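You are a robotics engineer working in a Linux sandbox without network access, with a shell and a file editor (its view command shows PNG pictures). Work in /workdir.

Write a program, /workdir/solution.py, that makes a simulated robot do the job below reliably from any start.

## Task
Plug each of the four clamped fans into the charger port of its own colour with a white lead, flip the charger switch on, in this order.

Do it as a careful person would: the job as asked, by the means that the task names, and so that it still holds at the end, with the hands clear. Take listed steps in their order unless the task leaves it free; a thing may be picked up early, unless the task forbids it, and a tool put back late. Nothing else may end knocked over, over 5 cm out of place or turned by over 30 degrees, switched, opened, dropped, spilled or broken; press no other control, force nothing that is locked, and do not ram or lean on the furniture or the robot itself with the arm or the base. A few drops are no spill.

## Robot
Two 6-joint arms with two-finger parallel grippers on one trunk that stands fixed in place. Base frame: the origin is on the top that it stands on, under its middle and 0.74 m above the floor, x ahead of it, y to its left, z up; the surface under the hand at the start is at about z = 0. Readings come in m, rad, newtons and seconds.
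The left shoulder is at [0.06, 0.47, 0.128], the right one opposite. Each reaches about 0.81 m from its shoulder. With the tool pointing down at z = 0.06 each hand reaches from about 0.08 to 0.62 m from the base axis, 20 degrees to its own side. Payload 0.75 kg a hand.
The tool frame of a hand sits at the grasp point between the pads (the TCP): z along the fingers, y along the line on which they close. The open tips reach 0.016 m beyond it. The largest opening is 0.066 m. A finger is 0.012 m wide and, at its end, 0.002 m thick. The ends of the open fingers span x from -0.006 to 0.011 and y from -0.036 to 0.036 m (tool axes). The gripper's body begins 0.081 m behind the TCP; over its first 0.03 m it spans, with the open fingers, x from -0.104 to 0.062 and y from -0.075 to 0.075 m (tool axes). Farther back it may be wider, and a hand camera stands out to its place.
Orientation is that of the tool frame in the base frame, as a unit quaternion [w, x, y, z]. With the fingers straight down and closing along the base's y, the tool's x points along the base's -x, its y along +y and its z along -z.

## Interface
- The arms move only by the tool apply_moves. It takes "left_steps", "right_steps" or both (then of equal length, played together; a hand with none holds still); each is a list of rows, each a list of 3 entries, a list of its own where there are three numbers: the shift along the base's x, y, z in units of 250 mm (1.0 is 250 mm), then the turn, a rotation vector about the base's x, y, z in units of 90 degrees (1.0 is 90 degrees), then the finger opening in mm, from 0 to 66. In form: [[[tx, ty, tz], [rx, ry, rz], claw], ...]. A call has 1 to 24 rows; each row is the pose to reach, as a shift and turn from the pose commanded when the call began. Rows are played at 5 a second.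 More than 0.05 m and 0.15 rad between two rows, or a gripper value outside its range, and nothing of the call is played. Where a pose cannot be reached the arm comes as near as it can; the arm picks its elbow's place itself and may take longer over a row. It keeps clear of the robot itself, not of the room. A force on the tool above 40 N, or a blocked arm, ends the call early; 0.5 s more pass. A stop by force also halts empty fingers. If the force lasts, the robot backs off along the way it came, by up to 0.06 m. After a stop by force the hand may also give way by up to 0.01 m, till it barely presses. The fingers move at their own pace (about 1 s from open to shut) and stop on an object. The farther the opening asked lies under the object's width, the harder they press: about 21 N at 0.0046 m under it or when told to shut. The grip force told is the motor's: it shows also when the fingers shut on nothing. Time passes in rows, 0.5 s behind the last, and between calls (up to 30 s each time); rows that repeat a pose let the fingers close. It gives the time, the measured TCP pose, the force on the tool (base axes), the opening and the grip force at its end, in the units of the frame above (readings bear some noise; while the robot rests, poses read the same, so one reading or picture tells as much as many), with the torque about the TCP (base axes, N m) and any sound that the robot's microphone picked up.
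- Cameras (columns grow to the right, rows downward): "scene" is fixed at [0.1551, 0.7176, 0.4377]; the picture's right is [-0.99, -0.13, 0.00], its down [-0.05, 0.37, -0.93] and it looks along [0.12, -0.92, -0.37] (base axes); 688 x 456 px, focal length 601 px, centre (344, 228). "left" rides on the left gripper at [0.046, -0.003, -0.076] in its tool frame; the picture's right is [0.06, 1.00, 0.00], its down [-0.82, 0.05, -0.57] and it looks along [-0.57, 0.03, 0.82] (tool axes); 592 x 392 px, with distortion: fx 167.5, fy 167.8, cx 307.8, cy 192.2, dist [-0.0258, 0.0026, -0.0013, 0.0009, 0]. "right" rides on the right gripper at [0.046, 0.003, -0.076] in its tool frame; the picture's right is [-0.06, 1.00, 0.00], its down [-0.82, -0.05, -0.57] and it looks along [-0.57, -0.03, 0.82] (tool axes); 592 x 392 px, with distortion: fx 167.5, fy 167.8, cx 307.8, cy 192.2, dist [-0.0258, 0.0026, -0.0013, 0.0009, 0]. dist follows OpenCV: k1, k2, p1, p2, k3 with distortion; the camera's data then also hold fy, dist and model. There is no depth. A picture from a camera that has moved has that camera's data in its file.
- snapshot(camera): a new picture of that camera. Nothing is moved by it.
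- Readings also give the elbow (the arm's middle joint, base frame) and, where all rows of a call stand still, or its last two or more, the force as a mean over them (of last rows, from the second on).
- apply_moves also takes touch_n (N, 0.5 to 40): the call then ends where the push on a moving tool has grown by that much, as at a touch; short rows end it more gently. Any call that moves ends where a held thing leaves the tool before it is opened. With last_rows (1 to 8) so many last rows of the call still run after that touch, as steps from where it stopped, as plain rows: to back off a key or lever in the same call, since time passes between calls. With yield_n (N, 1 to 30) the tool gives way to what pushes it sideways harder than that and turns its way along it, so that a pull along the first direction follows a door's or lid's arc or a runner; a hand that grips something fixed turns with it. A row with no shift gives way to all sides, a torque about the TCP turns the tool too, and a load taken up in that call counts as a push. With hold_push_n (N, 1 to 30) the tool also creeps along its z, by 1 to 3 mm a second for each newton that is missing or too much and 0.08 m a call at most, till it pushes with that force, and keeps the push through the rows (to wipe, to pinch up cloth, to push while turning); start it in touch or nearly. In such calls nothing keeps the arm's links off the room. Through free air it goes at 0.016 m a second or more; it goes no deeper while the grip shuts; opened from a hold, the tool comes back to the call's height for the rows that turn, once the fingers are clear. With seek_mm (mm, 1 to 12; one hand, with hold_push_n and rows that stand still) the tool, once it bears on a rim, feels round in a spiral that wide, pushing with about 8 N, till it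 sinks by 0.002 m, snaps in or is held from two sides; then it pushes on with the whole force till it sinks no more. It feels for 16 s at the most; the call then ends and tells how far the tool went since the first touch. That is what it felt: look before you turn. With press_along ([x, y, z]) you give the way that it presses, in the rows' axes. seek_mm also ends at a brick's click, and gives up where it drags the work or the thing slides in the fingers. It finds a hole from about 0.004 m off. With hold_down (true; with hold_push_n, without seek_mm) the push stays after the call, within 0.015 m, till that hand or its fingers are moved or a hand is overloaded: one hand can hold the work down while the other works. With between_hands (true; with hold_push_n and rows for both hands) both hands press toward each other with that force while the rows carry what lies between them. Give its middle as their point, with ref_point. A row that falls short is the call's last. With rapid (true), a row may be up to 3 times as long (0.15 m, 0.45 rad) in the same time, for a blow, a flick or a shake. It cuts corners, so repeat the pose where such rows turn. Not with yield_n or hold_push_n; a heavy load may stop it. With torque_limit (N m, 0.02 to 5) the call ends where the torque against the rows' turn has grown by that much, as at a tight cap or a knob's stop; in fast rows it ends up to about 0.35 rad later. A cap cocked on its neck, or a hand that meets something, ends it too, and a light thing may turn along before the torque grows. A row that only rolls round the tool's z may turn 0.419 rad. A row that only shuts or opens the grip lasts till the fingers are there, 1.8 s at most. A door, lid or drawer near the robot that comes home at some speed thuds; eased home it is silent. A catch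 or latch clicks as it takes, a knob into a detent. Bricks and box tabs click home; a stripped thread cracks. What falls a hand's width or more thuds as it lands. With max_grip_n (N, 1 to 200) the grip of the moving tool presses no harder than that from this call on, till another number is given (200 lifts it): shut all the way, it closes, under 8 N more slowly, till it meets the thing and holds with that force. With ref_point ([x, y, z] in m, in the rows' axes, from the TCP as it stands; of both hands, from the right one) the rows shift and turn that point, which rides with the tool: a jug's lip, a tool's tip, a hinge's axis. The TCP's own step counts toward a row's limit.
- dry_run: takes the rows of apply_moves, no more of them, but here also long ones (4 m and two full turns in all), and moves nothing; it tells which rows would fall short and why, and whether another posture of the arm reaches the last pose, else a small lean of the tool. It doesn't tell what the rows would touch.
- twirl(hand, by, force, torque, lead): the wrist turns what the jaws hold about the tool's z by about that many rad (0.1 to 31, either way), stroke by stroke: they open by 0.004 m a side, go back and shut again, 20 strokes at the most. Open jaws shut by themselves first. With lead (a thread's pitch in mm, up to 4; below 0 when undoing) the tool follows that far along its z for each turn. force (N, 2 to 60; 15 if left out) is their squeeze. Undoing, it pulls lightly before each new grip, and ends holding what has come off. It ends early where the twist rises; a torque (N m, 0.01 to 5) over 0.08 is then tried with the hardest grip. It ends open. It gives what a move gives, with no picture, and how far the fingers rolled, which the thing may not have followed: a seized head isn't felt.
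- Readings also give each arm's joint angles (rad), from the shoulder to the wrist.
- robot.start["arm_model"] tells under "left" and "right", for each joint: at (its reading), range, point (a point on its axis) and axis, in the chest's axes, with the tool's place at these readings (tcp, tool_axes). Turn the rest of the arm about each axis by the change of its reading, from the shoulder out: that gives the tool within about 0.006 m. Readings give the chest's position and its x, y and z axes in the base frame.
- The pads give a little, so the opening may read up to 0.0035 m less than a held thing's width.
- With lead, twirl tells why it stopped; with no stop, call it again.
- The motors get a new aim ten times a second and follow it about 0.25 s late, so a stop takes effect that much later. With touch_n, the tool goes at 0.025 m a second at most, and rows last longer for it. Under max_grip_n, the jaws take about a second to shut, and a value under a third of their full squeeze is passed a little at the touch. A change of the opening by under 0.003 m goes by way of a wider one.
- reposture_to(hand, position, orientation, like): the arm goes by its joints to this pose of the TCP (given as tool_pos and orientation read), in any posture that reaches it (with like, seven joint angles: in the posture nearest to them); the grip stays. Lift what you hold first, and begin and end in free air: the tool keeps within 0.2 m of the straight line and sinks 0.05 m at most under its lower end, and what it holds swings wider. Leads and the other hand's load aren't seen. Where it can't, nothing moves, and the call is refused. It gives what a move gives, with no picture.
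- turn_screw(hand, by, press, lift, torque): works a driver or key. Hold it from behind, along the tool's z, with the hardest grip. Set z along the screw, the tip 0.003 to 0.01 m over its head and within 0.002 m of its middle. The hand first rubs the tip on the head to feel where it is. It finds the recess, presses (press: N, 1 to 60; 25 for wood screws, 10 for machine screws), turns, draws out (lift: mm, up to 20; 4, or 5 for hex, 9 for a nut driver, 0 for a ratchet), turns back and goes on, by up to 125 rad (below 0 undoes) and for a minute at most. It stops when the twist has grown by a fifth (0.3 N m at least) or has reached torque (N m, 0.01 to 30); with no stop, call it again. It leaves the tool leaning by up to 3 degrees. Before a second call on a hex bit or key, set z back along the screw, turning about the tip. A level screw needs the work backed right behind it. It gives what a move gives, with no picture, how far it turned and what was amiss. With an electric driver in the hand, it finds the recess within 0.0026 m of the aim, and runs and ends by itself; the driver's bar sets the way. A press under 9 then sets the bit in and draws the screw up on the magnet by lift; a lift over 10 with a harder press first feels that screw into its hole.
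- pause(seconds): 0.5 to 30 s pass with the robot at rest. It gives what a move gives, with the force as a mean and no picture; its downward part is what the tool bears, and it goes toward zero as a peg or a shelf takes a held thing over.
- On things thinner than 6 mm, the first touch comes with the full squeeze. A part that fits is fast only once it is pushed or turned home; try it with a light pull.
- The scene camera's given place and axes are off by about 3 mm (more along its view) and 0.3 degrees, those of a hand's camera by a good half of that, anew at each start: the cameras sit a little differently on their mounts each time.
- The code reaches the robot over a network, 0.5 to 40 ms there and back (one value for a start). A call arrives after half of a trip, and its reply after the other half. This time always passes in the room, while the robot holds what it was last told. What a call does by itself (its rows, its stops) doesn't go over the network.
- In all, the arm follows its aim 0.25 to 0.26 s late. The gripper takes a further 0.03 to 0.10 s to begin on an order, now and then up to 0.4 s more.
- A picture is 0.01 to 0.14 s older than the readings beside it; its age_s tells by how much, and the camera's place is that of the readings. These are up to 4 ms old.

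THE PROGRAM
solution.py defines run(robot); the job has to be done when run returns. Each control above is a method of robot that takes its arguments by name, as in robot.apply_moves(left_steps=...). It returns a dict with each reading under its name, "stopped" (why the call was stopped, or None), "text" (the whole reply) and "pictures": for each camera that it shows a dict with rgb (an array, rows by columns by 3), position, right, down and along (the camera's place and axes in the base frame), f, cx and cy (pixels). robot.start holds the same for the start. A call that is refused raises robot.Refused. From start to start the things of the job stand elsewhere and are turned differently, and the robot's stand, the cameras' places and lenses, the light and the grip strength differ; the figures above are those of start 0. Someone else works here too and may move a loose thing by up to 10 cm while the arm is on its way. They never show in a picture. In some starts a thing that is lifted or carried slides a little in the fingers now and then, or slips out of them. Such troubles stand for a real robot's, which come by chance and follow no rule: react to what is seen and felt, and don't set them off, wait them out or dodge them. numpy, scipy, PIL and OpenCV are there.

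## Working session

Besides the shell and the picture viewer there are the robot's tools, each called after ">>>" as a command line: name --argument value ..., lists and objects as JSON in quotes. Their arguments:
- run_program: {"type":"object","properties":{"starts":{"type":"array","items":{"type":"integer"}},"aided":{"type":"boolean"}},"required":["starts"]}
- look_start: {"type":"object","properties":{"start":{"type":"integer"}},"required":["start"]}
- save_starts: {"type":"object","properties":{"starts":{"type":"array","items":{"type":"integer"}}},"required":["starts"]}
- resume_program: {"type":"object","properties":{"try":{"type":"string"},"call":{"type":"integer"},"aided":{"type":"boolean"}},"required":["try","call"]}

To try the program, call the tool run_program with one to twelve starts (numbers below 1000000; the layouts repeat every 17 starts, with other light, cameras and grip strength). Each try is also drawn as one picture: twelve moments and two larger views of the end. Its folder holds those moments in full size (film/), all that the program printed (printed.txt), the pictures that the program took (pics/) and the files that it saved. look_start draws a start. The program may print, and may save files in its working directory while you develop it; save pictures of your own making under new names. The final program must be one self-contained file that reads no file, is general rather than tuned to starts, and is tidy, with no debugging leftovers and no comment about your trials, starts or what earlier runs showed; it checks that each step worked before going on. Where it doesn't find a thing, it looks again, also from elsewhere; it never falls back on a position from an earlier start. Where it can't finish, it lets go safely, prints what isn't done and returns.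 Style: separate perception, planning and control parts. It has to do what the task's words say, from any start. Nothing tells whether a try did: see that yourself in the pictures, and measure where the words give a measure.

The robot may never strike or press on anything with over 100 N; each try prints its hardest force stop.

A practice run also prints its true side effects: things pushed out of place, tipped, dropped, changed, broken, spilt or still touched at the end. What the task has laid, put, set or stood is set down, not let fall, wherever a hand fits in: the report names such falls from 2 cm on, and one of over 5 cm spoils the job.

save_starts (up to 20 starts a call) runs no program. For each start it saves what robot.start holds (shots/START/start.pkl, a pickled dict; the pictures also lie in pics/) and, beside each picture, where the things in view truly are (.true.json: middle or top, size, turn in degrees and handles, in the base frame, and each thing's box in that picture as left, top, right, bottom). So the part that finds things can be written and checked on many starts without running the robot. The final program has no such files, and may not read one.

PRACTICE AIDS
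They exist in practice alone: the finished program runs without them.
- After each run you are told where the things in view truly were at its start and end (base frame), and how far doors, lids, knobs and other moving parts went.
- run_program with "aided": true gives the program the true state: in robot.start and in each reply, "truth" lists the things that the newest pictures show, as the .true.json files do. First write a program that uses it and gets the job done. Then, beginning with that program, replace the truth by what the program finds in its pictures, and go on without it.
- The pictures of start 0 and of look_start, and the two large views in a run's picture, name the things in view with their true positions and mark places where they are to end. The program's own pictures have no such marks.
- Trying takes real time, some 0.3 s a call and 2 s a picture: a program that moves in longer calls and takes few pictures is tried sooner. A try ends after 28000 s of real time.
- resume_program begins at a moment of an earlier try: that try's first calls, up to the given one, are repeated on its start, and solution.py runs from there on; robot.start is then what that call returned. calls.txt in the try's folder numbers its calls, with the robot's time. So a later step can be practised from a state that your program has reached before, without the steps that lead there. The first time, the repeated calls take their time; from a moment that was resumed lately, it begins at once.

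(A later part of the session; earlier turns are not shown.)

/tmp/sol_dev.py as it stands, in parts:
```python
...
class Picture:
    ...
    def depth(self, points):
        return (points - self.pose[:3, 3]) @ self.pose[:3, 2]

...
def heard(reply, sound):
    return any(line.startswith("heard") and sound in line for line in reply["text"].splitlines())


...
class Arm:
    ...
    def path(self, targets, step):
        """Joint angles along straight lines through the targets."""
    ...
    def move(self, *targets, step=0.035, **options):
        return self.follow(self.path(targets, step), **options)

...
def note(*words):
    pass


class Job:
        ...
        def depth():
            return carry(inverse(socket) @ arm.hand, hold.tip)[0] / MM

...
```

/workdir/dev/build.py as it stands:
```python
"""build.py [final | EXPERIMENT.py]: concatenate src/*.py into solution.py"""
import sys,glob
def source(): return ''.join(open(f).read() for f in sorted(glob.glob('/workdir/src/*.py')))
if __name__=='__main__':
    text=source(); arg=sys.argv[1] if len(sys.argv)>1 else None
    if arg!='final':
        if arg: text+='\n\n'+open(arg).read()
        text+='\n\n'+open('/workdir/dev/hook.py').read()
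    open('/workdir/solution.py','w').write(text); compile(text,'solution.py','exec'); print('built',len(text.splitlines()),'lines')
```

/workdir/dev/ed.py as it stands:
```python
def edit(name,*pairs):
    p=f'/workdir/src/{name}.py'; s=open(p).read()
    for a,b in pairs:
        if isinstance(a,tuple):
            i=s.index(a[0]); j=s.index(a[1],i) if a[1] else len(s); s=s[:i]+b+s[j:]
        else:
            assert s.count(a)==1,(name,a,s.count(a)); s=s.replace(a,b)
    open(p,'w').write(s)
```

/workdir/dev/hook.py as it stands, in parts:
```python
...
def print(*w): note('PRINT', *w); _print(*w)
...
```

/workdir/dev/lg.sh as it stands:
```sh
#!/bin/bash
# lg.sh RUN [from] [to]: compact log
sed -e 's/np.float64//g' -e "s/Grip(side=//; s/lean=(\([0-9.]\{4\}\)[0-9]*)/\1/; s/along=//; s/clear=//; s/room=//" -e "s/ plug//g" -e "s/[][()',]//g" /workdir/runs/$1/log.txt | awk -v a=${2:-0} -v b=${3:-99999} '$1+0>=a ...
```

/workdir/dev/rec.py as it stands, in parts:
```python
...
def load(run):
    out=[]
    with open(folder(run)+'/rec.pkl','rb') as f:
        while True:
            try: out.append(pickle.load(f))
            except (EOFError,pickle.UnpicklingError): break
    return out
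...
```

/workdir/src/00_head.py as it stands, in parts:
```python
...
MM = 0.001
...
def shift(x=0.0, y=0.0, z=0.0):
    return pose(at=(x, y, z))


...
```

View /workdir/view/a.png

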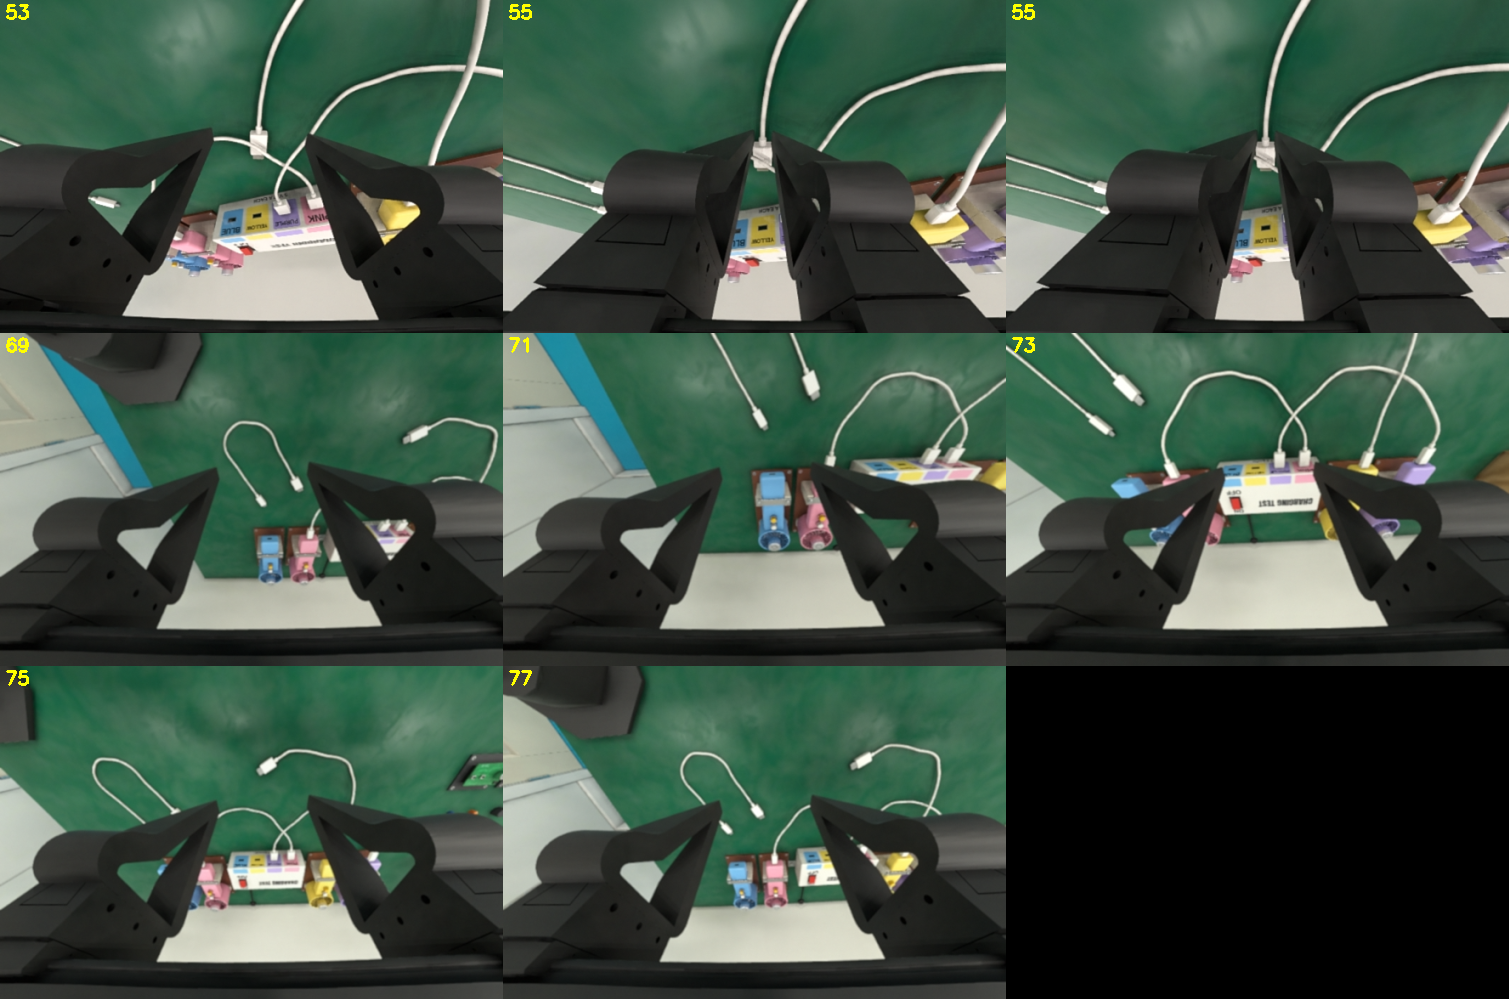

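```bash
cd /workdir; export OMP_NUM_THREADS=1 OPENBLAS_NUM_THREADS=1; python - <<'E'
import sys; sys.path.insert(0,'dev')
from ed import edit
edit('80_job',
('''            if heard(reply, "snap"):
                return True
''','''            if heard(reply, "snap"):
                if force < 18 and not reply["stopped"]:
                    arm.move(shift(*(travel + 3) * MM * way) @ hand, step=0.0016, learn=False)
                    note("  push", travel, round(depth(), 1), round(first_force - arm.force @ way, 1), False)
                return True
'''))
E
python dev/build.py
```

```text
built 2005 lines
```

>>> run_program --starts '[6,9,10,11,14,15,16,25,22,19]'

```text
start 6: the program ran to its end; ended at 1495 s after 872 calls; force stops 4, the hardest at 40 N; side effects: none; picture: runs/015_start6/film.png
truly, at the start (base frame, m): charging lead middle [0.242, 0.215, 0.002]; wide plug middle [0.315, 0.134, 0.005], turned -114.0 degrees; narrow plug middle [0.35, 0.217, 0.005], turned -114.0 degrees; charging lead middle [0.287, -0.115, 0.002]; wide plug middle [0.389, -0.152, 0.005], turned -86.0 degrees; narrow plug middle [0.381, -0.063, 0.005], turned -86.0 degrees; charging lead middle [0.297, -0.158, 0.003]; wide plug middle [0.392, -0.104, 0.005], turned -85.0 degrees; narrow plug middle [0.399, -0.194, 0.005], turned -85.0 degrees; charging lead middle [0.329, -0.406, 0.002]; wide plug middle [0.381, -0.311, 0.005], turned -53.0 degrees; narrow plug middle [0.434, -0.383, 0.005], turned -53.0 degrees; charger switch middle [0.503, -0.143, 0.064], turned to -0.0 degrees (shut 0.0, open 24.0); blue key middle [0.353, 0.35, 0.006], turned -90.0 degrees; control board middle [0.263, 0.345, 0.032], turned -90.0 degrees; corner cap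 middle [0.41, 0.385, 0.006], turned -90.0 degrees
truly, at the end (base frame, m): charging lead middle [0.356, 0.058, 0.027]; wide plug middle [0.436, -0.059, 0.033], turned -90.0 degrees; narrow plug middle [0.435, 0.175, 0.049], turned -90.0 degrees; charging lead middle [0.348, -0.007, 0.018]; wide plug middle [0.435, -0.101, 0.032], turned -90.0 degrees; narrow plug middle [0.435, 0.08, 0.049], turned -90.0 degrees; charging lead middle [0.357, -0.121, 0.019]; wide plug middle [0.435, -0.017, 0.032], turned -88.0 degrees; narrow plug middle [0.435, -0.24, 0.049], turned -90.0 degrees; charging lead middle [0.354, -0.24, 0.012]; wide plug middle [0.436, -0.143, 0.033], turned -90.0 degrees; narrow plug middle [0.437, -0.364, 0.01], turned -123.0 degrees; charger switch middle [0.503, -0.143, 0.064], turned to -0.0 degrees (shut 0.0, open 24.0); control board middle [0.263, 0.345, 0.032], turned -90.0 degrees; orange cell middle [0.263, 0.435, 0.014], turned -90.0 degrees; orange cell middle [0.263, 0.48, 0.014], turned -90.0 degrees
truly, parts that move: charger switch turns from 0 (shut) to 24 (open) degrees: -0 at the start, -0 to -0 on the way, -0 at the end; way bar (green end pushed in: it drives in; red: o slides from -5 (shut) to 5 (open) mm: 5 at the start, 5 to 5 on the way, 5 at the end; electric cross screwdriver shaft turns from 0 (shut) to 360 (open) degrees: 0 at the start, 0 to 0 on the way, 0 at the end
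The narrow plug is not in the pink socket.
The wide plug is not in the pink socket.
Trying again: the right arm was stopped: stopped in row 15 (right hand): the force on the tool passed its limit at 40 N (the readings are from after the stop); the commanded pose is now the measured one
Trying again: the right arm was stopped: stopped in row 15 (right hand): the force on the tool passed its limit at 40 N (the readings are from after the stop); the commanded pose is now the measured one
Trying again: the right arm was stopped: stopped in row 15 (right hand): the force on the tool passed its limit at 40 N (the readings are from after the stop); the commanded pose is now the measured one
Trying again: the narrow plug doesn't show between the fingers as it should
Stopped: no plug lies where it can be taken
Not done: the blue fan is not connected; the charger is not switched on.
calls 872 real s 1591 cpu 402

start 9: the program ran to its end; ended at 539 s after 385 calls; force stops 0; side effects: none; picture: runs/015_start9/film.png
truly, at the start (base frame, m): charging lead middle [0.224, 0.079, 0.003]; wide plug middle [0.319, 0.026, 0.005], turned -95.0 degrees; narrow plug middle [0.325, 0.115, 0.005], turned -95.0 degrees; charging lead middle [0.293, 0.039, 0.002]; wide plug middle [0.381, -0.025, 0.005], turned -101.0 degrees; narrow plug middle [0.397, 0.064, 0.005], turned -101.0 degrees; charging lead middle [0.267, -0.206, 0.003]; wide plug middle [0.349, -0.139, 0.005], turned -79.0 degrees; narrow plug middle [0.377, -0.227, 0.005], turned -77.0 degrees; charging lead middle [0.253, -0.222, 0.002]; wide plug middle [0.352, -0.179, 0.005], turned -86.0 degrees; narrow plug middle [0.35, -0.269, 0.005], turned -91.0 degrees; charger switch middle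 [0.503, -0.143, 0.064], turned to -0.0 degrees (shut 0.0, open 24.0); blue key middle [0.353, 0.35, 0.006], turned -90.0 degrees; control board middle [0.263, 0.345, 0.032], turned -90.0 degrees; corner cap middle [0.41, 0.385, 0.006], turned -90.0 degrees
truly, at the end (base frame, m): charging lead middle [0.356, 0.059, 0.026]; wide plug middle [0.436, -0.058, 0.033], turned -90.0 degrees; narrow plug middle [0.435, 0.175, 0.049], turned -90.0 degrees; charging lead middle [0.347, -0.008, 0.02]; wide plug middle [0.436, -0.1, 0.033], turned -90.0 degrees; narrow plug middle [0.434, 0.08, 0.049], turned -89.0 degrees; charging lead middle [0.353, -0.127, 0.024]; wide plug middle [0.436, -0.017, 0.033], turned -89.0 degrees; narrow plug middle [0.434, -0.239, 0.049], turned -93.0 degrees; charging lead middle [0.349, -0.24, 0.02]; wide plug middle [0.436, -0.143, 0.032], turned -90.0 degrees; narrow plug middle [0.435, -0.335, 0.049], turned -90.0 degrees; charger switch middle [0.504, -0.143, 0.064], turned to 24.0 degrees (shut 0.0, open 24.0); control board middle [0.263, 0.345, 0.032], turned -90.0 degrees; orange cell middle [0.263, 0.435, 0.014], turned -90.0 degrees; orange cell middle [0.263, 0.48, 0.014], turned -90.0 degrees
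truly, parts that move: charger switch turns from 0 (shut) to 24 (open) degrees: -0 at the start, -0 to 24 on the way, 24 at the end
All four fans are connected and the charger is on.
calls 385 real s 645 cpu 83

start 10: the program ran to its end; ended at 594 s after 402 calls; force stops 0; side effects: none; picture: runs/015_start10/film.png
truly, at the start (base frame, m): charging lead middle [0.252, 0.056, 0.003]; wide plug middle [0.35, 0.008, 0.005], turned -92.0 degrees; narrow plug middle [0.351, 0.098, 0.005], turned -92.0 degrees; charging lead middle [0.33, 0.001, 0.002]; wide plug middle [0.427, -0.047, 0.005], turned -91.0 degrees; narrow plug middle [0.429, 0.043, 0.005], turned -92.0 degrees; charging lead middle [0.31, -0.175, 0.002]; wide plug middle [0.41, -0.135, 0.005], turned -93.0 degrees; narrow plug middle [0.405, -0.225, 0.005], turned -93.0 degrees; charging lead middle [0.181, -0.187, 0.003]; wide plug middle [0.29, -0.184, 0.005], turned -113.0 degrees; narrow plug middle [0.254, -0.267, 0.005], turned -113.0 degrees; charger switch middle [0.503, -0.143, 0.064], turned to -0.0 degrees (shut 0.0, open 24.0); control board middle [0.263, 0.345, 0.032], turned -90.0 degrees; blue key middle [0.353, 0.35, 0.006], turned -90.0 degrees
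truly, at the end (base frame, m): charging lead middle [0.356, 0.059, 0.029]; wide plug middle [0.436, -0.059, 0.033], turned -90.0 degrees; narrow plug middle [0.435, 0.175, 0.049], turned -90.0 degrees; charging lead middle [0.347, -0.006, 0.02]; wide plug middle [0.436, -0.101, 0.033], turned -90.0 degrees; narrow plug middle [0.435, 0.08, 0.049], turned -90.0 degrees; charging lead middle [0.355, -0.131, 0.022]; wide plug middle [0.436, -0.017, 0.033], turned -89.0 degrees; narrow plug middle [0.435, -0.24, 0.049], turned -90.0 degrees; charging lead middle [0.348, -0.24, 0.023]; wide plug middle [0.436, -0.143, 0.033], turned -90.0 degrees; narrow plug middle [0.435, -0.335, 0.049], turned -90.0 degrees; charger switch middle [0.504, -0.143, 0.064], turned to 24.0 degrees (shut 0.0, open 24.0); control board middle [0.263, 0.345, 0.032], turned -90.0 degrees; orange cell middle [0.263, 0.435, 0.014], turned -90.0 degrees; orange cell middle [0.263, 0.48, 0.014], turned -90.0 degrees
truly, parts that move: charger switch turns from 0 (shut) to 24 (open) degrees: -0 at the start, -0 to 24 on the way, 24 at the end; way bar (green end pushed in: it drives in; red: o slides from -5 (shut) to 5 (open) mm: 5 at the start, 5 to 5 on the way, 5 at the end
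All four fans are connected and the charger is on.
calls 402 real s 663 cpu 98

start 11: the program ran to its end; ended at 489 s after 338 calls; force stops 0; side effects: none; picture: runs/015_start11/film.png
truly, at the start (base frame, m): charging lead middle [0.335, 0.247, 0.002]; wide plug middle [0.415, 0.173, 0.005], turned -108.0 degrees; narrow plug middle [0.442, 0.259, 0.005], turned -108.0 degrees; charging lead middle [0.232, -0.01, 0.002]; wide plug middle [0.335, -0.044, 0.005], turned -84.0 degrees; narrow plug middle [0.325, 0.045, 0.005], turned -84.0 degrees; charging lead middle [0.271, -0.221, 0.002]; wide plug middle [0.343, -0.14, 0.005], turned -66.0 degrees; narrow plug middle [0.378, -0.222, 0.005], turned -66.0 degrees; charging lead middle [0.341, -0.425, 0.002]; wide plug middle [0.409, -0.341, 0.005], turned -63.0 degrees; narrow plug middle [0.448, -0.422, 0.005], turned -64.0 degrees; charger switch middle [0.503, -0.143, 0.064], turned to -0.0 degrees (shut 0.0, open 24.0); control board middle [0.263, 0.345, 0.032], turned -90.0 degrees; blue key middle [0.353, 0.35, 0.006], turned -90.0 degrees; corner cap middle [0.41, 0.385, 0.006], turned -90.0 degrees
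truly, at the end (base frame, m): charging lead middle [0.335, 0.247, 0.002]; wide plug middle [0.415, 0.173, 0.005], turned -108.0 degrees; narrow plug middle [0.442, 0.259, 0.005], turned -108.0 degrees; charging lead middle [0.347, -0.009, 0.021]; wide plug middle [0.436, -0.101, 0.033], turned -90.0 degrees; narrow plug middle [0.434, 0.08, 0.049], turned -90.0 degrees; charging lead middle [0.354, -0.129, 0.025]; wide plug middle [0.436, -0.017, 0.033], turned -90.0 degrees; narrow plug middle [0.435, -0.239, 0.05], turned -91.0 degrees; charging lead middle [0.341, -0.425, 0.002]; wide plug middle [0.409, -0.341, 0.005], turned -63.0 degrees; narrow plug middle [0.448, -0.422, 0.005], turned -64.0 degrees; charger switch middle [0.503, -0.143, 0.064], turned to -0.0 degrees (shut 0.0, open 24.0); blue key middle [0.353, 0.35, 0.006], turned -90.0 degrees; control board middle [0.263, 0.345, 0.032], turned -90.0 degrees; corner cap middle [0.41, 0.385, 0.006], turned -90.0 degrees
truly, parts that move: charger switch turns from 0 (shut) to 24 (open) degrees: -0 at the start, -0 to -0 on the way, -0 at the end; way bar (green end pushed in: it drives in; red: o slides from -5 (shut) to 5 (open) mm: 5 at the start, 5 to 5 on the way, 5 at the end
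Traceback (most recent call last):
  File "solution.py", line 2003, in run
    try: _inner(r)
         ~~~~~~^^^
  File "solution.py", line 1967, in run
    step()
    ~~~~^^
  File "solution.py", line 1896, in connect_fans
    step, table = self.survey()
                  ~~~~~~~~~~~^^
  File "solution.py", line 1739, in survey
    step = self.planner.next_step(table)
  File "solution.py", line 1439, in next_step
    more, step = self.best_step(lead, kind, colours[lead], table)
                 ~~~~~~~~~~~~~~^^^^^^^^^^^^^^^^^^^^^^^^^^^^^^^^^^
  File "solution.py", line 1425, in best_step
    cost, step = plan(lead, kind, colour, table, min(least - detour, 25.0))
                 ~~~~^^^^^^^^^^^^^^^^^^^^^^^^^^^^^^^^^^^^^^^^^^^^^^^^^^^^^^
  File "solution.py", line 1329, in hand_over
    for cost, place in self.free_places(lead, kind, table):
                       ~~~~~~~~~~~~~~~~^^^^^^^^^^^^^^^^^^^
  File "solution.py", line 1308, in free_places
    other = lead.places[other_end(kind)]
            ~~~~~~~~~~~^^^^^^^^^^^^^^^^^
KeyError: PlugKind(name='narrow plug', half_width=6.5, half_height=4.35, blade=7.0, blade_half=(4.2, 1.3))

calls 338 real s 556 cpu 87

start 14: the program ran to its end; ended at 770 s after 491 calls; force stops 0; side effects: none; picture: runs/015_start14/film.png
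truly, at the start (base frame, m): charging lead middle [0.25, 0.185, 0.002]; wide plug middle [0.339, 0.123, 0.005], turned -100.0 degrees; narrow plug middle [0.354, 0.212, 0.005], turned -100.0 degrees; charging lead middle [0.249, 0.03, 0.002]; wide plug middle [0.348, -0.016, 0.005], turned -90.0 degrees; narrow plug middle [0.347, 0.074, 0.005], turned -91.0 degrees; charging lead middle [0.263, -0.132, 0.002]; wide plug middle [0.35, -0.066, 0.005], turned -77.0 degrees; narrow plug middle [0.368, -0.154, 0.005], turned -77.0 degrees; charging lead middle [0.247, -0.394, 0.002]; wide plug middle [0.314, -0.309, 0.005], turned -63.0 degrees; narrow plug middle [0.354, -0.389, 0.005], turned -63.0 degrees; charger switch middle [0.503, -0.143, 0.064], turned to -0.0 degrees (shut 0.0, open 24.0); control board middle [0.263, 0.345, 0.032], turned -90.0 degrees; blue key middle [0.353, 0.35, 0.006], turned -90.0 degrees
truly, at the end (base frame, m): charging lead middle [0.356, 0.059, 0.028]; wide plug middle [0.436, -0.059, 0.033], turned -90.0 degrees; narrow plug middle [0.435, 0.175, 0.049], turned -90.0 degrees; charging lead middle [0.347, -0.009, 0.021]; wide plug middle [0.436, -0.101, 0.033], turned -90.0 degrees; narrow plug middle [0.435, 0.08, 0.049], turned -90.0 degrees; charging lead middle [0.355, -0.129, 0.021]; wide plug middle [0.436, -0.017, 0.033], turned -90.0 degrees; narrow plug middle [0.435, -0.239, 0.049], turned -91.0 degrees; charging lead middle [0.348, -0.239, 0.023]; wide plug middle [0.436, -0.143, 0.033], turned -90.0 degrees; narrow plug middle [0.435, -0.335, 0.049], turned -90.0 degrees; charger switch middle [0.504, -0.143, 0.064], turned to 24.0 degrees (shut 0.0, open 24.0); control board middle [0.263, 0.345, 0.032], turned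 -90.0 degrees; blue key middle [0.353, 0.35, 0.006], turned -90.0 degrees; orange key middle [0.353, 0.4, 0.006], turned -90.0 degrees
truly, parts that move: charger switch turns from 0 (shut) to 24 (open) degrees: -0 at the start, -0 to 24 on the way, 24 at the end; electric cross screwdriver shaft turns from 0 (shut) to 360 (open) degrees: 0 at the start, 0 to 0 on the way, 0 at the end; way bar (green end pushed in: it drives in; red: o slides from -5 (shut) to 5 (open) mm: 5 at the start, 5 to 5 on the way, 5 at the end
All four fans are connected and the charger is on.
calls 491 real s 836 cpu 154

start 15: the program ran to its end; ended at 611 s after 429 calls; force stops 0; side effects: none; picture: runs/015_start15/film.png
truly, at the start (base frame, m): charging lead middle [0.242, 0.02, 0.002]; wide plug middle [0.348, -0.004, 0.005], turned -78.0 degrees; narrow plug middle [0.328, 0.084, 0.005], turned -78.0 degrees; charging lead middle [0.211, -0.083, 0.003]; wide plug middle [0.296, -0.149, 0.005], turned -104.0 degrees; narrow plug middle [0.316, -0.062, 0.005], turned -103.0 degrees; charging lead middle [0.289, -0.131, 0.002]; wide plug middle [0.395, -0.111, 0.005], turned -103.0 degrees; narrow plug middle [0.373, -0.198, 0.005], turned -103.0 degrees; charging lead middle [0.307, -0.319, 0.002]; wide plug middle [0.392, -0.251, 0.005], turned -76.0 degrees; narrow plug middle [0.413, -0.339, 0.005], turned -76.0 degrees; charger switch middle [0.503, -0.143, 0.064], turned to -0.0 degrees (shut 0.0, open 24.0); control board middle [0.263, 0.345, 0.032], turned -90.0 degrees; blue key middle [0.353, 0.35, 0.006], turned -90.0 degrees; corner cap middle [0.41, 0.385, 0.006], turned -90.0 degrees
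truly, at the end (base frame, m): charging lead middle [0.357, 0.06, 0.024]; wide plug middle [0.436, -0.058, 0.033], turned -90.0 degrees; narrow plug middle [0.435, 0.175, 0.049], turned -90.0 degrees; charging lead middle [0.347, -0.009, 0.02]; wide plug middle [0.436, -0.1, 0.033], turned -90.0 degrees; narrow plug middle [0.435, 0.08, 0.049], turned -90.0 degrees; charging lead middle [0.355, -0.129, 0.02]; wide plug middle [0.436, -0.017, 0.033], turned -89.0 degrees; narrow plug middle [0.435, -0.239, 0.049], turned -91.0 degrees; charging lead middle [0.348, -0.24, 0.024]; wide plug middle [0.436, -0.143, 0.033], turned -90.0 degrees; narrow plug middle [0.435, -0.335, 0.049], turned -90.0 degrees; charger switch middle [0.504, -0.143, 0.064], turned to 24.0 degrees (shut 0.0, open 24.0); control board middle [0.263, 0.345, 0.032], turned -90.0 degrees; blue key middle [0.353, 0.35, 0.006], turned -90.0 degrees; electric cross screwdriver middle [0.492, 0.443, 0.159], turned -90.0 degrees
truly, parts that move: charger switch turns from 0 (shut) to 24 (open) degrees: -0 at the start, -0 to 24 on the way, 24 at the end; way bar (green end pushed in: it drives in; red: o slides from -5 (shut) to 5 (open) mm: 5 at the start, 5 to 5 on the way, 5 at the end; electric cross screwdriver shaft turns from 0 (shut) to 360 (open) degrees: 0 at the start, 0 to 0 on the way, 0 at the end
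Trying again: the wide plug doesn't show between the fingers as it should
All four fans are connected and the charger is on.
calls 429 real s 667 cpu 75

start 16: the program ran to its end; ended at 723 s after 466 calls; force stops 0; side effects: none; picture: runs/015_start16/film.png
truly, at the start (base frame, m): charging lead middle [0.294, 0.167, 0.002]; wide plug middle [0.401, 0.152, 0.005], turned -73.0 degrees; narrow plug middle [0.374, 0.238, 0.005], turned -73.0 degrees; charging lead middle [0.227, 0.007, 0.002]; wide plug middle [0.292, -0.08, 0.005], turned -119.0 degrees; narrow plug middle [0.334, -0.001, 0.005], turned -119.0 degrees; charging lead middle [0.266, -0.214, 0.002]; wide plug middle [0.336, -0.131, 0.005], turned -64.0 degrees; narrow plug middle [0.374, -0.213, 0.005], turned -64.0 degrees; charging lead middle [0.265, -0.38, 0.002]; wide plug middle [0.332, -0.295, 0.005], turned -63.0 degrees; narrow plug middle [0.372, -0.376, 0.005], turned -63.0 degrees; charger switch middle [0.503, -0.143, 0.064], turned to -0.0 degrees (shut 0.0, open 24.0); control board middle [0.263, 0.345, 0.032], turned -90.0 degrees; blue key middle [0.353, 0.35, 0.006], turned -90.0 degrees
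truly, at the end (base frame, m): charging lead middle [0.356, 0.06, 0.026]; wide plug middle [0.436, -0.059, 0.033], turned -90.0 degrees; narrow plug middle [0.435, 0.175, 0.049], turned -89.0 degrees; charging lead middle [0.347, -0.009, 0.021]; wide plug middle [0.436, -0.101, 0.033], turned -90.0 degrees; narrow plug middle [0.434, 0.079, 0.049], turned -89.0 degrees; charging lead middle [0.355, -0.13, 0.021]; wide plug middle [0.436, -0.017, 0.033], turned -89.0 degrees; narrow plug middle [0.435, -0.24, 0.049], turned -90.0 degrees; charging lead middle [0.348, -0.239, 0.023]; wide plug middle [0.436, -0.143, 0.033], turned -90.0 degrees; narrow plug middle [0.435, -0.335, 0.049], turned -90.0 degrees; charger switch middle [0.504, -0.143, 0.064], turned to 24.0 degrees (shut 0.0, open 24.0); control board middle [0.263, 0.345, 0.032], turned -90.0 degrees; blue key middle [0.353, 0.35, 0.006], turned -90.0 degrees; orange key middle [0.353, 0.4, 0.006], turned -90.0 degrees
truly, parts that move: charger switch turns from 0 (shut) to 24 (open) degrees: -0 at the start, -0 to 24 on the way, 24 at the end; way bar (green end pushed in: it drives in; red: o slides from -5 (shut) to 5 (open) mm: 5 at the start, 5 to 5 on the way, 5 at the end
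All four fans are connected and the charger is on.
calls 466 real s 791 cpu 138

start 25: the program ran to its end; ended at 608 s after 419 calls; force stops 0; side effects: none; picture: runs/015_start25/film.png
truly, at the start (base frame, m): charging lead middle [0.189, 0.262, 0.002]; wide plug middle [0.277, 0.197, 0.005], turned -102.0 degrees; narrow plug middle [0.294, 0.285, 0.005], turned -102.0 degrees; charging lead middle [0.231, 0.143, 0.002]; wide plug middle [0.302, 0.061, 0.005], turned -114.0 degrees; narrow plug middle [0.338, 0.143, 0.005], turned -114.0 degrees; charging lead middle [0.269, -0.068, 0.002]; wide plug middle [0.375, -0.088, 0.005], turned -125.0 degrees; narrow plug middle [0.323, -0.161, 0.005], turned -125.0 degrees; charging lead middle [0.21, -0.238, 0.002]; wide plug middle [0.318, -0.246, 0.005], turned -118.0 degrees; narrow plug middle [0.275, -0.324, 0.005], turned -118.0 degrees; charger switch middle [0.453, -0.093, 0.064], turned to -0.0 degrees (shut 0.0, open 24.0); blue key middle [0.303, 0.4, 0.006], turned -90.0 degrees; control board middle [0.213, 0.395, 0.032], turned -90.0 degrees; corner cap middle [0.36, 0.435, 0.006], turned -90.0 degrees
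truly, at the end (base frame, m): charging lead middle [0.306, 0.108, 0.027]; wide plug middle [0.386, -0.009, 0.033], turned -91.0 degrees; narrow plug middle [0.385, 0.225, 0.049], turned -89.0 degrees; charging lead middle [0.297, 0.041, 0.021]; wide plug middle [0.386, -0.051, 0.033], turned -91.0 degrees; narrow plug middle [0.384, 0.129, 0.049], turned -89.0 degrees; charging lead middle [0.305, -0.079, 0.02]; wide plug middle [0.386, 0.033, 0.033], turned -89.0 degrees; narrow plug middle [0.385, -0.189, 0.049], turned -91.0 degrees; charging lead middle [0.299, -0.189, 0.022]; wide plug middle [0.386, -0.093, 0.033], turned -90.0 degrees; narrow plug middle [0.385, -0.285, 0.049], turned -90.0 degrees; charger switch middle [0.454, -0.093, 0.064], turned to 24.0 degrees (shut 0.0, open 24.0); control board middle [0.213, 0.395, 0.032], turned -90.0 degrees; electric cross screwdriver middle [0.442, 0.493, 0.159], turned -90.0 degrees; orange cell middle [0.213, 0.485, 0.014], turned -90.0 degrees
truly, parts that move: charger switch turns from 0 (shut) to 24 (open) degrees: -0 at the start, -0 to 24 on the way, 24 at the end; way bar (green end pushed in: it drives in; red: o slides from -5 (shut) to 5 (open) mm: 5 at the start, 5 to 5 on the way, 5 at the end
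All four fans are connected and the charger is on.
calls 419 real s 669 cpu 84

start 22: the program ran to its end; ended at 636 s after 426 calls; force stops 0; side effects: none; picture: runs/015_start22/film.png
truly, at the start (base frame, m): charging lead middle [0.32, 0.131, 0.006]; wide plug middle [0.424, 0.092, 0.005], turned -82.0 degrees; narrow plug middle [0.411, 0.181, 0.005], turned -82.0 degrees; charging lead middle [0.264, 0.053, 0.002]; wide plug middle [0.36, 0.001, 0.005], turned -94.0 degrees; narrow plug middle [0.365, 0.091, 0.005], turned -94.0 degrees; charging lead middle [0.279, -0.113, 0.002]; wide plug middle [0.388, -0.108, 0.005], turned -112.0 degrees; narrow plug middle [0.353, -0.191, 0.005], turned -112.0 degrees; charging lead middle [0.313, -0.399, 0.002]; wide plug middle [0.365, -0.304, 0.005], turned -53.0 degrees; narrow plug middle [0.419, -0.376, 0.005], turned -53.0 degrees; charger switch middle [0.503, -0.143, 0.064], turned to -0.0 degrees (shut 0.0, open 24.0); control board middle [0.263, 0.345, 0.032], turned -90.0 degrees; blue key middle [0.353, 0.35, 0.006], turned -90.0 degrees; corner cap middle [0.41, 0.385, 0.006], turned -90.0 degrees
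truly, at the end (base frame, m): charging lead middle [0.356, 0.062, 0.03]; wide plug middle [0.436, -0.058, 0.033], turned -90.0 degrees; narrow plug middle [0.435, 0.175, 0.049], turned -90.0 degrees; charging lead middle [0.347, -0.008, 0.021]; wide plug middle [0.436, -0.101, 0.033], turned -90.0 degrees; narrow plug middle [0.435, 0.08, 0.049], turned -90.0 degrees; charging lead middle [0.355, -0.13, 0.021]; wide plug middle [0.436, -0.017, 0.033], turned -89.0 degrees; narrow plug middle [0.435, -0.24, 0.049], turned -91.0 degrees; charging lead middle [0.348, -0.239, 0.024]; wide plug middle [0.436, -0.143, 0.034], turned -89.0 degrees; narrow plug middle [0.435, -0.335, 0.05], turned -90.0 degrees; charger switch middle [0.504, -0.143, 0.064], turned to 24.0 degrees (shut 0.0, open 24.0); control board middle [0.263, 0.345, 0.032], turned -90.0 degrees; orange cell middle [0.263, 0.435, 0.014], turned -90.0 degrees; orange cell middle [0.263, 0.48, 0.014], turned -90.0 degrees
truly, parts that move: charger switch turns from 0 (shut) to 24 (open) degrees: -0 at the start, -0 to 24 on the way, 24 at the end; way bar (green end pushed in: it drives in; red: o slides from -5 (shut) to 5 (open) mm: 5 at the start, 5 to 5 on the way, 5 at the end
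All four fans are connected and the charger is on.
calls 426 real s 720 cpu 112

start 19: the program ran to its end; ended at 1181 s after 719 calls; force stops 0; side effects: none; picture: runs/015_start19/film.png
truly, at the start (base frame, m): charging lead middle [0.33, 0.256, 0.002]; wide plug middle [0.397, 0.172, 0.005], turned -117.0 degrees; narrow plug middle [0.438, 0.253, 0.005], turned -117.0 degrees; charging lead middle [0.238, -0.066, 0.002]; wide plug middle [0.308, -0.148, 0.005], turned -116.0 degrees; narrow plug middle [0.346, -0.067, 0.005], turned -117.0 degrees; charging lead middle [0.296, -0.109, 0.003]; wide plug middle [0.404, -0.121, 0.005], turned -121.0 degrees; narrow plug middle [0.356, -0.197, 0.005], turned -120.0 degrees; charging lead middle [0.329, -0.398, 0.002]; wide plug middle [0.388, -0.307, 0.005], turned -57.0 degrees; narrow plug middle [0.436, -0.383, 0.005], turned -57.0 degrees; charger switch middle [0.503, -0.143, 0.064], turned to -0.0 degrees (shut 0.0, open 24.0); control board middle [0.263, 0.345, 0.032], turned -90.0 degrees; blue key middle [0.353, 0.35, 0.006], turned -90.0 degrees
truly, at the end (base frame, m): charging lead middle [0.355, 0.059, 0.03]; wide plug middle [0.436, -0.059, 0.033], turned -90.0 degrees; narrow plug middle [0.435, 0.175, 0.049], turned -90.0 degrees; charging lead middle [0.356, -0.034, 0.023]; wide plug middle [0.436, -0.101, 0.033], turned -90.0 degrees; narrow plug middle [0.434, 0.079, 0.048], turned -88.0 degrees; charging lead middle [0.369, -0.103, 0.035]; wide plug middle [0.434, -0.015, 0.033], turned -97.0 degrees; narrow plug middle [0.435, -0.24, 0.049], turned -90.0 degrees; charging lead middle [0.347, -0.239, 0.022]; wide plug middle [0.436, -0.143, 0.034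], turned -90.0 degrees; narrow plug middle [0.433, -0.334, 0.048], turned -93.0 degrees; charger switch middle [0.504, -0.143, 0.064], turned to 24.0 degrees (shut 0.0, open 24.0); control board middle [0.263, 0.345, 0.032], turned -90.0 degrees; orange cell middle [0.263, 0.435, 0.014], turned -90.0 degrees; blue key middle [0.353, 0.35, 0.006], turned -90.0 degrees
truly, parts that move: charger switch turns from 0 (shut) to 24 (open) degrees: -0 at the start, -0 to 24 on the way, 24 at the end; way bar (green end pushed in: it drives in; red: o slides from -5 (shut) to 5 (open) mm: 5 at the start, 5 to 5 on the way, 5 at the end
Trying again: the left arm can't reach [ 0.35 -0.05  0.07]
The narrow plug is not in the pink socket.
All four fans are connected and the charger is on.
calls 719 real s 1275 cpu 284
```

```bash
cd /workdir; export OMP_NUM_THREADS=1 OPENBLAS_NUM_THREADS=1; cp -r src bak/src_015; W=300 dev/lg.sh 015_start6 | grep -vE "^[0-9]+ (fit|held|aim|push|seat|carried|down)" ; python - <<'E'
import sys; sys.path.insert(0,'dev')
from rec import *
import glob
for r in sorted(glob.glob('runs/015*')):
  R=load(r.split('/')[1])
  print(r,[(i,l[7:]) for i,c in enumerate(R) for l in c[2].get('text','').split('\n') if 'heard' in l and l!='heard: snap'], [(i,c[2]['stopped'][:30]) for i,c in enumerate(R) if c[2].get('stopped')])
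E
```

```text
27 survey None {n: 0.352 0.215 -24 0.94 w: 0.317 0.133 -23 0.91} None {n: 0.385 -0.063 5 0.9 w: 0.393 -0.154 4 0.91} None {n: 0.44 -0.384 37 0.9 w: 0.385 -0.311 37 0.88} None {n: 0.404 -0.195 5 0.83 w: 0.395 -0.105 6 0.89}
27 pull 1.6
27 pull 3.6
27 pull 2.6
27 pull 4.4
40 survey None {n: 0.352 0.215 -24 0.94 w: 0.317 0.133 -23 0.91} None {n: 0.385 -0.064 4 0.86 w: 0.393 -0.154 5 0.92} None {n: 0.44 -0.384 37 0.86 w: 0.385 -0.311 37 0.88} None {n: 0.403 -0.194 5 0.91 w: 0.395 -0.105 6 0.91}
40 pull 0.7
40 STEP pink narrow narrow 0.403 -0.194 0.004 right 0.20 -3 1.3 4.5 None
43 grip 0.0 right 0.20 -3 1.3 4.5
49 shut 0.0115 -1.5 -0.6 5.7
80 survey None {n: 0.353 0.215 -23 0.94 w: 0.317 0.133 -24 0.93} None {n: 0.386 -0.063 5 0.91 w: 0.393 -0.154 4 0.91} None {n: 0.441 -0.383 37 0.89 w: 0.386 -0.311 37 0.88} pink narrow {w: 0.396 -0.106 14 0.89}
80 pull 3.0
93 survey None {n: 0.352 0.215 -24 0.94 w: 0.317 0.133 -23 0.9} None {n: 0.385 -0.064 4 0.85 w: 0.393 -0.154 5 0.92} None {n: 0.441 -0.383 37 0.88 w: 0.386 -0.311 37 0.88} pink narrow {w: 0.396 -0.106 14 0.91}
93 pull 1.0
93 STEP pink wide cable 0.346 -0.12 0.002 right 0.20 -3 0.4 4.5 0.308 -0.133 0.002
95 grip 0.0 right 0.20 -3 0.4 4.5
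101 shut 0.0022 -0.6 -0.3 9.6
121 survey None {n: 0.353 0.215 -24 0.94 w: 0.317 0.133 -23 0.93} None {n: 0.386 -0.063 5 0.91 w: 0.393 -0.154 6 0.9} None {n: 0.44 -0.384 37 0.9 w: 0.386 -0.312 38 0.87} pink narrow {w: 0.36 -0.119 22 0.9}
121 pull 2.2
121 pull 1.9
134 survey None {n: 0.352 0.215 -24 0.94 w: 0.316 0.133 -23 0.9} None {n: 0.385 -0.064 4 0.84 w: 0.393 -0.154 5 0.9} None {n: 0.44 -0.384 37 0.86 w: 0.386 -0.312 38 0.87} pink narrow {w: 0.359 -0.118 21 0.92}
134 STEP pink wide wide 0.359 -0.118 0.005 right 0.34 -3 1.3 4.5 None
136 grip 0.21 right 0.34 -3 1.3 4.5
142 shut 0.0158 0.7 0.6 3.3
143 slid 0.7 4. -0. 0.2 -3. -66.8 -17.7
201 survey None {n: 0.353 0.215 -24 0.95 w: 0.317 0.133 -24 0.92} None {n: 0.385 -0.064 5 0.85 w: 0.393 -0.154 4 0.91} None {n: 0.44 -0.384 38 0.89 w: 0.386 -0.312 38 0.87} pink narrow wide {}
201 pull 3.0
201 pull 2.7
201 pull 5.2
201 STEP yellow narrow narrow 0.385 -0.064 0.004 right 0.20 -3 4.4 4.5 0.351 -0.001 0.004
204 grip 0.0 right 0.20 -3 1.3 4.5
210 shut 0.012 -4.2 -7.8 0.8
236 PRINT The narrow is not in the pink socket.
249 survey None {n: 0.353 0.215 -24 0.94 w: 0.317 0.133 -24 0.92} None {n: 0.355 -0.001 11 0.8 w: 0.393 -0.153 -1 0.8} None {n: 0.44 -0.384 37 0.9 w: 0.386 -0.312 37 0.88} pink wide {n: 0.43 -0.19 -45 0.78}
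249 pull 4.8
249 pull 1.6
249 STEP yellow narrow narrow 0.355 -0.001 0.004 left 0.20 -7 1.3 4.5 None
251 grip 0.0 left 0.20 -3 1.3 4.5
260 shut 0.012 5.6 -10.9 -0.4
261 slid 0.51 -0.3 0.1 0.9 -0.5 -91.8 8.5
264 slid 0.51 0.5 0. -0. -3.3 16.6 14.7
267 slid 0.48 0. 0.1 -0.5 0.8 -26.1 1.6
299 PRINT The wide is not in the pink socket.
313 survey None {n: 0.353 0.215 -23 0.94 w: 0.317 0.133 -24 0.92} yellow narrow {w: 0.389 -0.129 -44 0.76} None {n: 0.44 -0.384 37 0.9 w: 0.385 -0.312 37 0.88} pink {n: 0.418 -0.14 -57 0.74 w: 0.426 0.053 -4 0.6}
313 pull 2.6
313 STEP yellow wide wide 0.389 -0.129 0.005 right 0.20 -7 1.3 3.0 None
315 grip 0.7 right 0.20 -7 1.3 3.0
321 shut 0.016 -4.4 -3.6 3.5
322 slid 0.75 5.1 -0.3 0.4 3.2 -23.5 -11.3
354 survey None {n: 0.352 0.215 -24 0.94 w: 0.317 0.133 -24 0.92} yellow narrow wide {} None {n: 0.44 -0.384 39 0.91 w: 0.386 -0.312 38 0.89} pink {n: 0.418 -0.14 -51 0.82 w: 0.432 0.052 9 0.66}
354 pull 2.4
354 pull 2.7
354 pull 4.6
354 STEP purple wide wide 0.317 0.133 0.005 left 0.20 -3 1.3 4.5 0.251 0.058 0.005
356 grip 0.0 left 0.20 -3 1.3 4.5
362 shut 0.0157 -1. 1.5 4.5
383 survey None {n: 0.352 0.21 4 0.93 w: 0.253 0.056 -28 0.86} yellow narrow wide {} None {n: 0.44 -0.384 38 0.89 w: 0.386 -0.312 37 0.88} pink {n: 0.418 -0.14 -51 0.84 w: 0.429 0.05 9 0.63}
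383 pull 2.2
383 pull 3.8
383 pull 5.6
396 survey None {n: 0.352 0.21 4 0.94 w: 0.254 0.056 -27 0.93} yellow narrow wide {} None {n: 0.44 -0.384 38 0.87 w: 0.386 -0.312 37 0.88} pink {n: 0.417 -0.139 -51 0.87 w: 0.432 0.051 7 0.77}
396 pull 1.9
396 STEP purple narrow narrow 0.352 0.21 0.004 left 0.20 -3 1.3 4.5 None
398 grip 0.0 left 0.20 -3 1.3 4.5
404 shut 0.012 0.5 -0.4 8.3
437 survey purple narrow {w: 0.262 0.057 -62 0.9} yellow narrow wide {} None {n: 0.44 -0.384 37 0.91 w: 0.386 -0.312 38 0.86} pink {n: 0.418 -0.14 -51 0.85}
450 survey purple narrow {w: 0.262 0.057 -61 0.9} yellow narrow wide {} None {n: 0.44 -0.384 37 0.88 w: 0.386 -0.312 38 0.88} pink {n: 0.418 -0.14 -51 0.87 w: 0.432 0.051 7 0.78}
450 STEP purple wide wide 0.262 0.057 0.005 left 0.20 -3 1.3 4.5 0.351 0.019 0.005
452 grip 0.0 left 0.20 -3 1.3 4.5
458 shut 0.016 -0.2 -0.7 6.7
479 survey purple narrow {w: 0.352 0.019 -18 0.85} yellow narrow wide {} None {n: 0.44 -0.384 37 0.89 w: 0.386 -0.311 37 0.88} pink {n: 0.418 -0.14 -50 0.85}
479 pull 6.7
479 pull 3.9
492 survey purple narrow {w: 0.352 0.019 -17 0.91} yellow narrow wide {} None {n: 0.44 -0.384 37 0.85 w: 0.386 -0.311 37 0.87} pink {n: 0.418 -0.14 -50 0.88 w: 0.436 0.05 7 0.78}
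492 STEP purple wide wide 0.352 0.019 0.005 right 0.20 -3 1.3 4.5 None
495 grip 0.36 right 0.20 -3 1.3 4.5
501 shut 0.0156 4.5 8.3 0.7
535 survey purple narrow wide {} yellow narrow wide {} None {n: 0.44 -0.384 39 0.9 w: 0.386 -0.312 37 0.87} pink {n: 0.418 -0.14 -49 0.84}
535 pull 3.9
535 pull 5.0
548 survey purple narrow wide {} yellow narrow wide {} None {n: 0.44 -0.384 39 0.89 w: 0.386 -0.312 37 0.88} pink {n: 0.418 -0.14 -50 0.87 w: 0.435 0.05 7 0.78}
548 pull 1.6
548 pull 2.1
548 STEP pink narrow cable 0.4 -0.119 0.002 right 0.48 -3 0.4 4.5 0.341 -0.125 0.002
550 grip 0.6 right 0.61 -3 0.4 4.5
559 shut 0.002 1.3 8.1 15.9
579 survey purple narrow wide {} yellow narrow wide {} None {n: 0.44 -0.384 37 0.88 w: 0.386 -0.312 37 0.9} pink {n: 0.362 -0.147 -57 0.87}
579 pull 5.5
592 survey purple narrow wide {} yellow narrow wide {} None {n: 0.44 -0.384 37 0.87 w: 0.386 -0.312 37 0.92} pink {n: 0.362 -0.147 -57 0.92 w: 0.434 0.049 11 0.77}
592 STEP pink narrow narrow 0.362 -0.147 0.004 right 0.20 -3 1.3 4.5 None
594 grip 0.0 right 0.20 -3 1.3 4.5
600 shut 0.0121 -1.6 1.8 9.9
649 survey purple narrow wide {} yellow narrow wide {} None {n: 0.44 -0.384 38 0.89 w: 0.386 -0.312 38 0.89} pink narrow {w: 0.428 0.032 49 0.74}
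649 STEP pink wide wide 0.428 0.032 0.005 right 0.61 -3 1.3 4.5 None
651 PRINT Trying again: the right arm was stopped: stopped in row 15 right hand: the force on the tool passed its limit at 40 N the readings are from after the stop; the commanded pose is now the measured one
666 survey purple narrow wide {} yellow narrow wide {} None {n: 0.44 -0.384 38 0.89 w: 0.386 -0.312 37 0.87} pink narrow {w: 0.427 0.032 51 0.71}
666 STEP pink wide wide 0.427 0.032 0.005 right 0.61 -7 1.3 4.5 None
668 PRINT Trying again: the right arm was stopped: stopped in row 15 right hand: the force on the tool passed its limit at 40 N the readings are from after the stop; the commanded pose is now the measured one
683 survey purple narrow wide {} yellow narrow wide {} None {n: 0.44 -0.384 36 0.89 w: 0.386 -0.312 37 0.88} pink narrow {w: 0.427 0.031 48 0.75}
683 STEP pink wide wide 0.427 0.031 0.005 right 0.61 -3 1.3 4.5 None
685 PRINT Trying again: the right arm was stopped: stopped in row 15 right hand: the force on the tool passed its limit at 40 N the readings are from after the stop; the commanded pose is now the measured one
700 survey purple narrow wide {} yellow narrow wide {} None {n: 0.44 -0.384 38 0.86 w: 0.386 -0.312 38 0.89} pink narrow {w: 0.427 0.031 50 0.74}
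700 STEP pink wide wide 0.427 0.031 0.005 right 0.61 -3 1.3 4.5 None
703 grip 2.24 right 0.61 -3 1.3 4.5
709 shut 0.0162 -5.3 -7.4 0.5
710 slid 0.79 6.1 0.1 0.5 -2.1 164. 4.7
752 survey purple narrow wide {} yellow narrow wide {} None {n: 0.44 -0.384 37 0.9 w: 0.386 -0.312 37 0.86} pink narrow wide {}
752 pull 5.9
752 STEP blue wide wide 0.386 -0.312 0.005 right 0.20 -3 4.4 4.5 None
754 grip 0.57 right 0.20 -3 1.3 4.5
760 shut 0.0158 -1.8 -0.4 3.2
783 survey purple narrow wide {} yellow narrow wide {} blue wide {n: 0.439 -0.37 -36 0.88} pink narrow wide {}
783 pull 5.0
796 survey purple narrow wide {} yellow narrow wide {} blue wide {n: 0.439 -0.37 -36 0.87} pink narrow wide {}
796 STEP blue narrow narrow 0.439 -0.37 0.004 right 0.61 -3 1.3 4.5 None
799 grip 0.82 right 0.48 -7 1.3 4.5
805 shut 0.0115 1.4 0.7 7.1
809 slid 0.87 5.4 0.1 0.6 -3.3 343.1 -7.5
830 slid 0.4 -0.2 -0. 2.2 -0.2 -45. 4.4
839 PRINT Trying again: the narrow doesnt show between the fingers as it should
845 survey purple narrow wide {} yellow narrow wide {} blue wide {} pink narrow wide {}
858 survey purple narrow wide {} yellow narrow wide {} blue wide {} pink narrow wide {}
871 survey purple narrow wide {} yellow narrow wide {} blue wide {} pink narrow wide {}
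871 PRINT Stopped: no lies where it can be taken
872 PRINT Not done: the blue fan is not connected; the charger is not switched on.
872 PRINT calls 872 real s 1591 cpu 402

runs/015_start10 [(398, 'click')] []
runs/015_start11 [] []
runs/015_start14 [(487, 'click')] []
runs/015_start15 [(425, 'click')] []
runs/015_start16 [(462, 'click')] []
runs/015_start19 [(279, 'pop'), (711, 'click')] []
runs/015_start22 [(422, 'click')] []
runs/015_start25 [(415, 'click')] []
runs/015_start6 [(213, 'pop'), (262, 'pop')] [(651, 'stopped in row 15 (right hand)'), (668, 'stopped in row 15 (right hand)'), (685, 'stopped in row 15 (right hand)'), (836, 'stopped in row 3 (right hand):')]
runs/015_start9 [(381, 'click')] []
```

```bash
cd /workdir; export OMP_NUM_THREADS=1 OPENBLAS_NUM_THREADS=1; (SRC=/workdir/bak/src_015 python dev/grab.py 015_start6 > /tmp/g1.txt 2>&1 &  SRC=/workdir/bak/src_015 python dev/grab.py 015_start11 015_start19 > /tmp/g2.txt 2>&1; wait); ls tables | grep 015 | tr '\n' ' '; tail -3 /tmp/g1.txt | cut -c1-200; tail -3 /tmp/g2.txt | cut -c1-200
```

```text
015_start11_027.pkl 015_start11_040.pkl 015_start11_053.pkl 015_start11_108.pkl 015_start11_121.pkl 015_start11_134.pkl 015_start11_178.pkl 015_start11_191.pkl 015_start11_204.pkl 015_start11_269.pkl 015_start11_282.pkl 015_start11_295.pkl 015_start11_338.pkl 015_start6_027.pkl 015_start6_040.pkl 015_start6_080.pkl 015_start6_093.pkl 015_start6_121.pkl 015_start6_134.pkl 015_start6_201.pkl 015_start6_249.pkl 015_start6_313.pkl 015_start6_354.pkl 015_start6_383.pkl 015_start6_396.pkl 015_start6_437.pkl 015_start6_450.pkl 015_start6_479.pkl 015_start6_492.pkl 015_start6_535.pkl 015_start6_548.pkl 015_start6_579.pkl 015_start6_592.pkl 015_start6_649.pkl 015_start6_666.pkl 015_start6_683.pkl 015_start6_700.pkl 015_start6_752.pkl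 015_start6_783.pkl 015_start6_796.pkl 015_start6_845.pkl 015_start6_858.pkl 015_start6_871.pkl Trying again: the narrow plug doesn't show between the fingers as it should
Stopped: no plug lies where it can be taken
Not done: the blue fan is not connected; the charger is not switched on.
    other = lead.places[other_end(kind)]
            ~~~~~~~~~~~^^^^^^^^^^^^^^^^^
KeyError: PlugKind(name='narrow plug', half_width=6.5, half_height=4.35, blade=7.0, blade_half=(4.2, 1.3))
```

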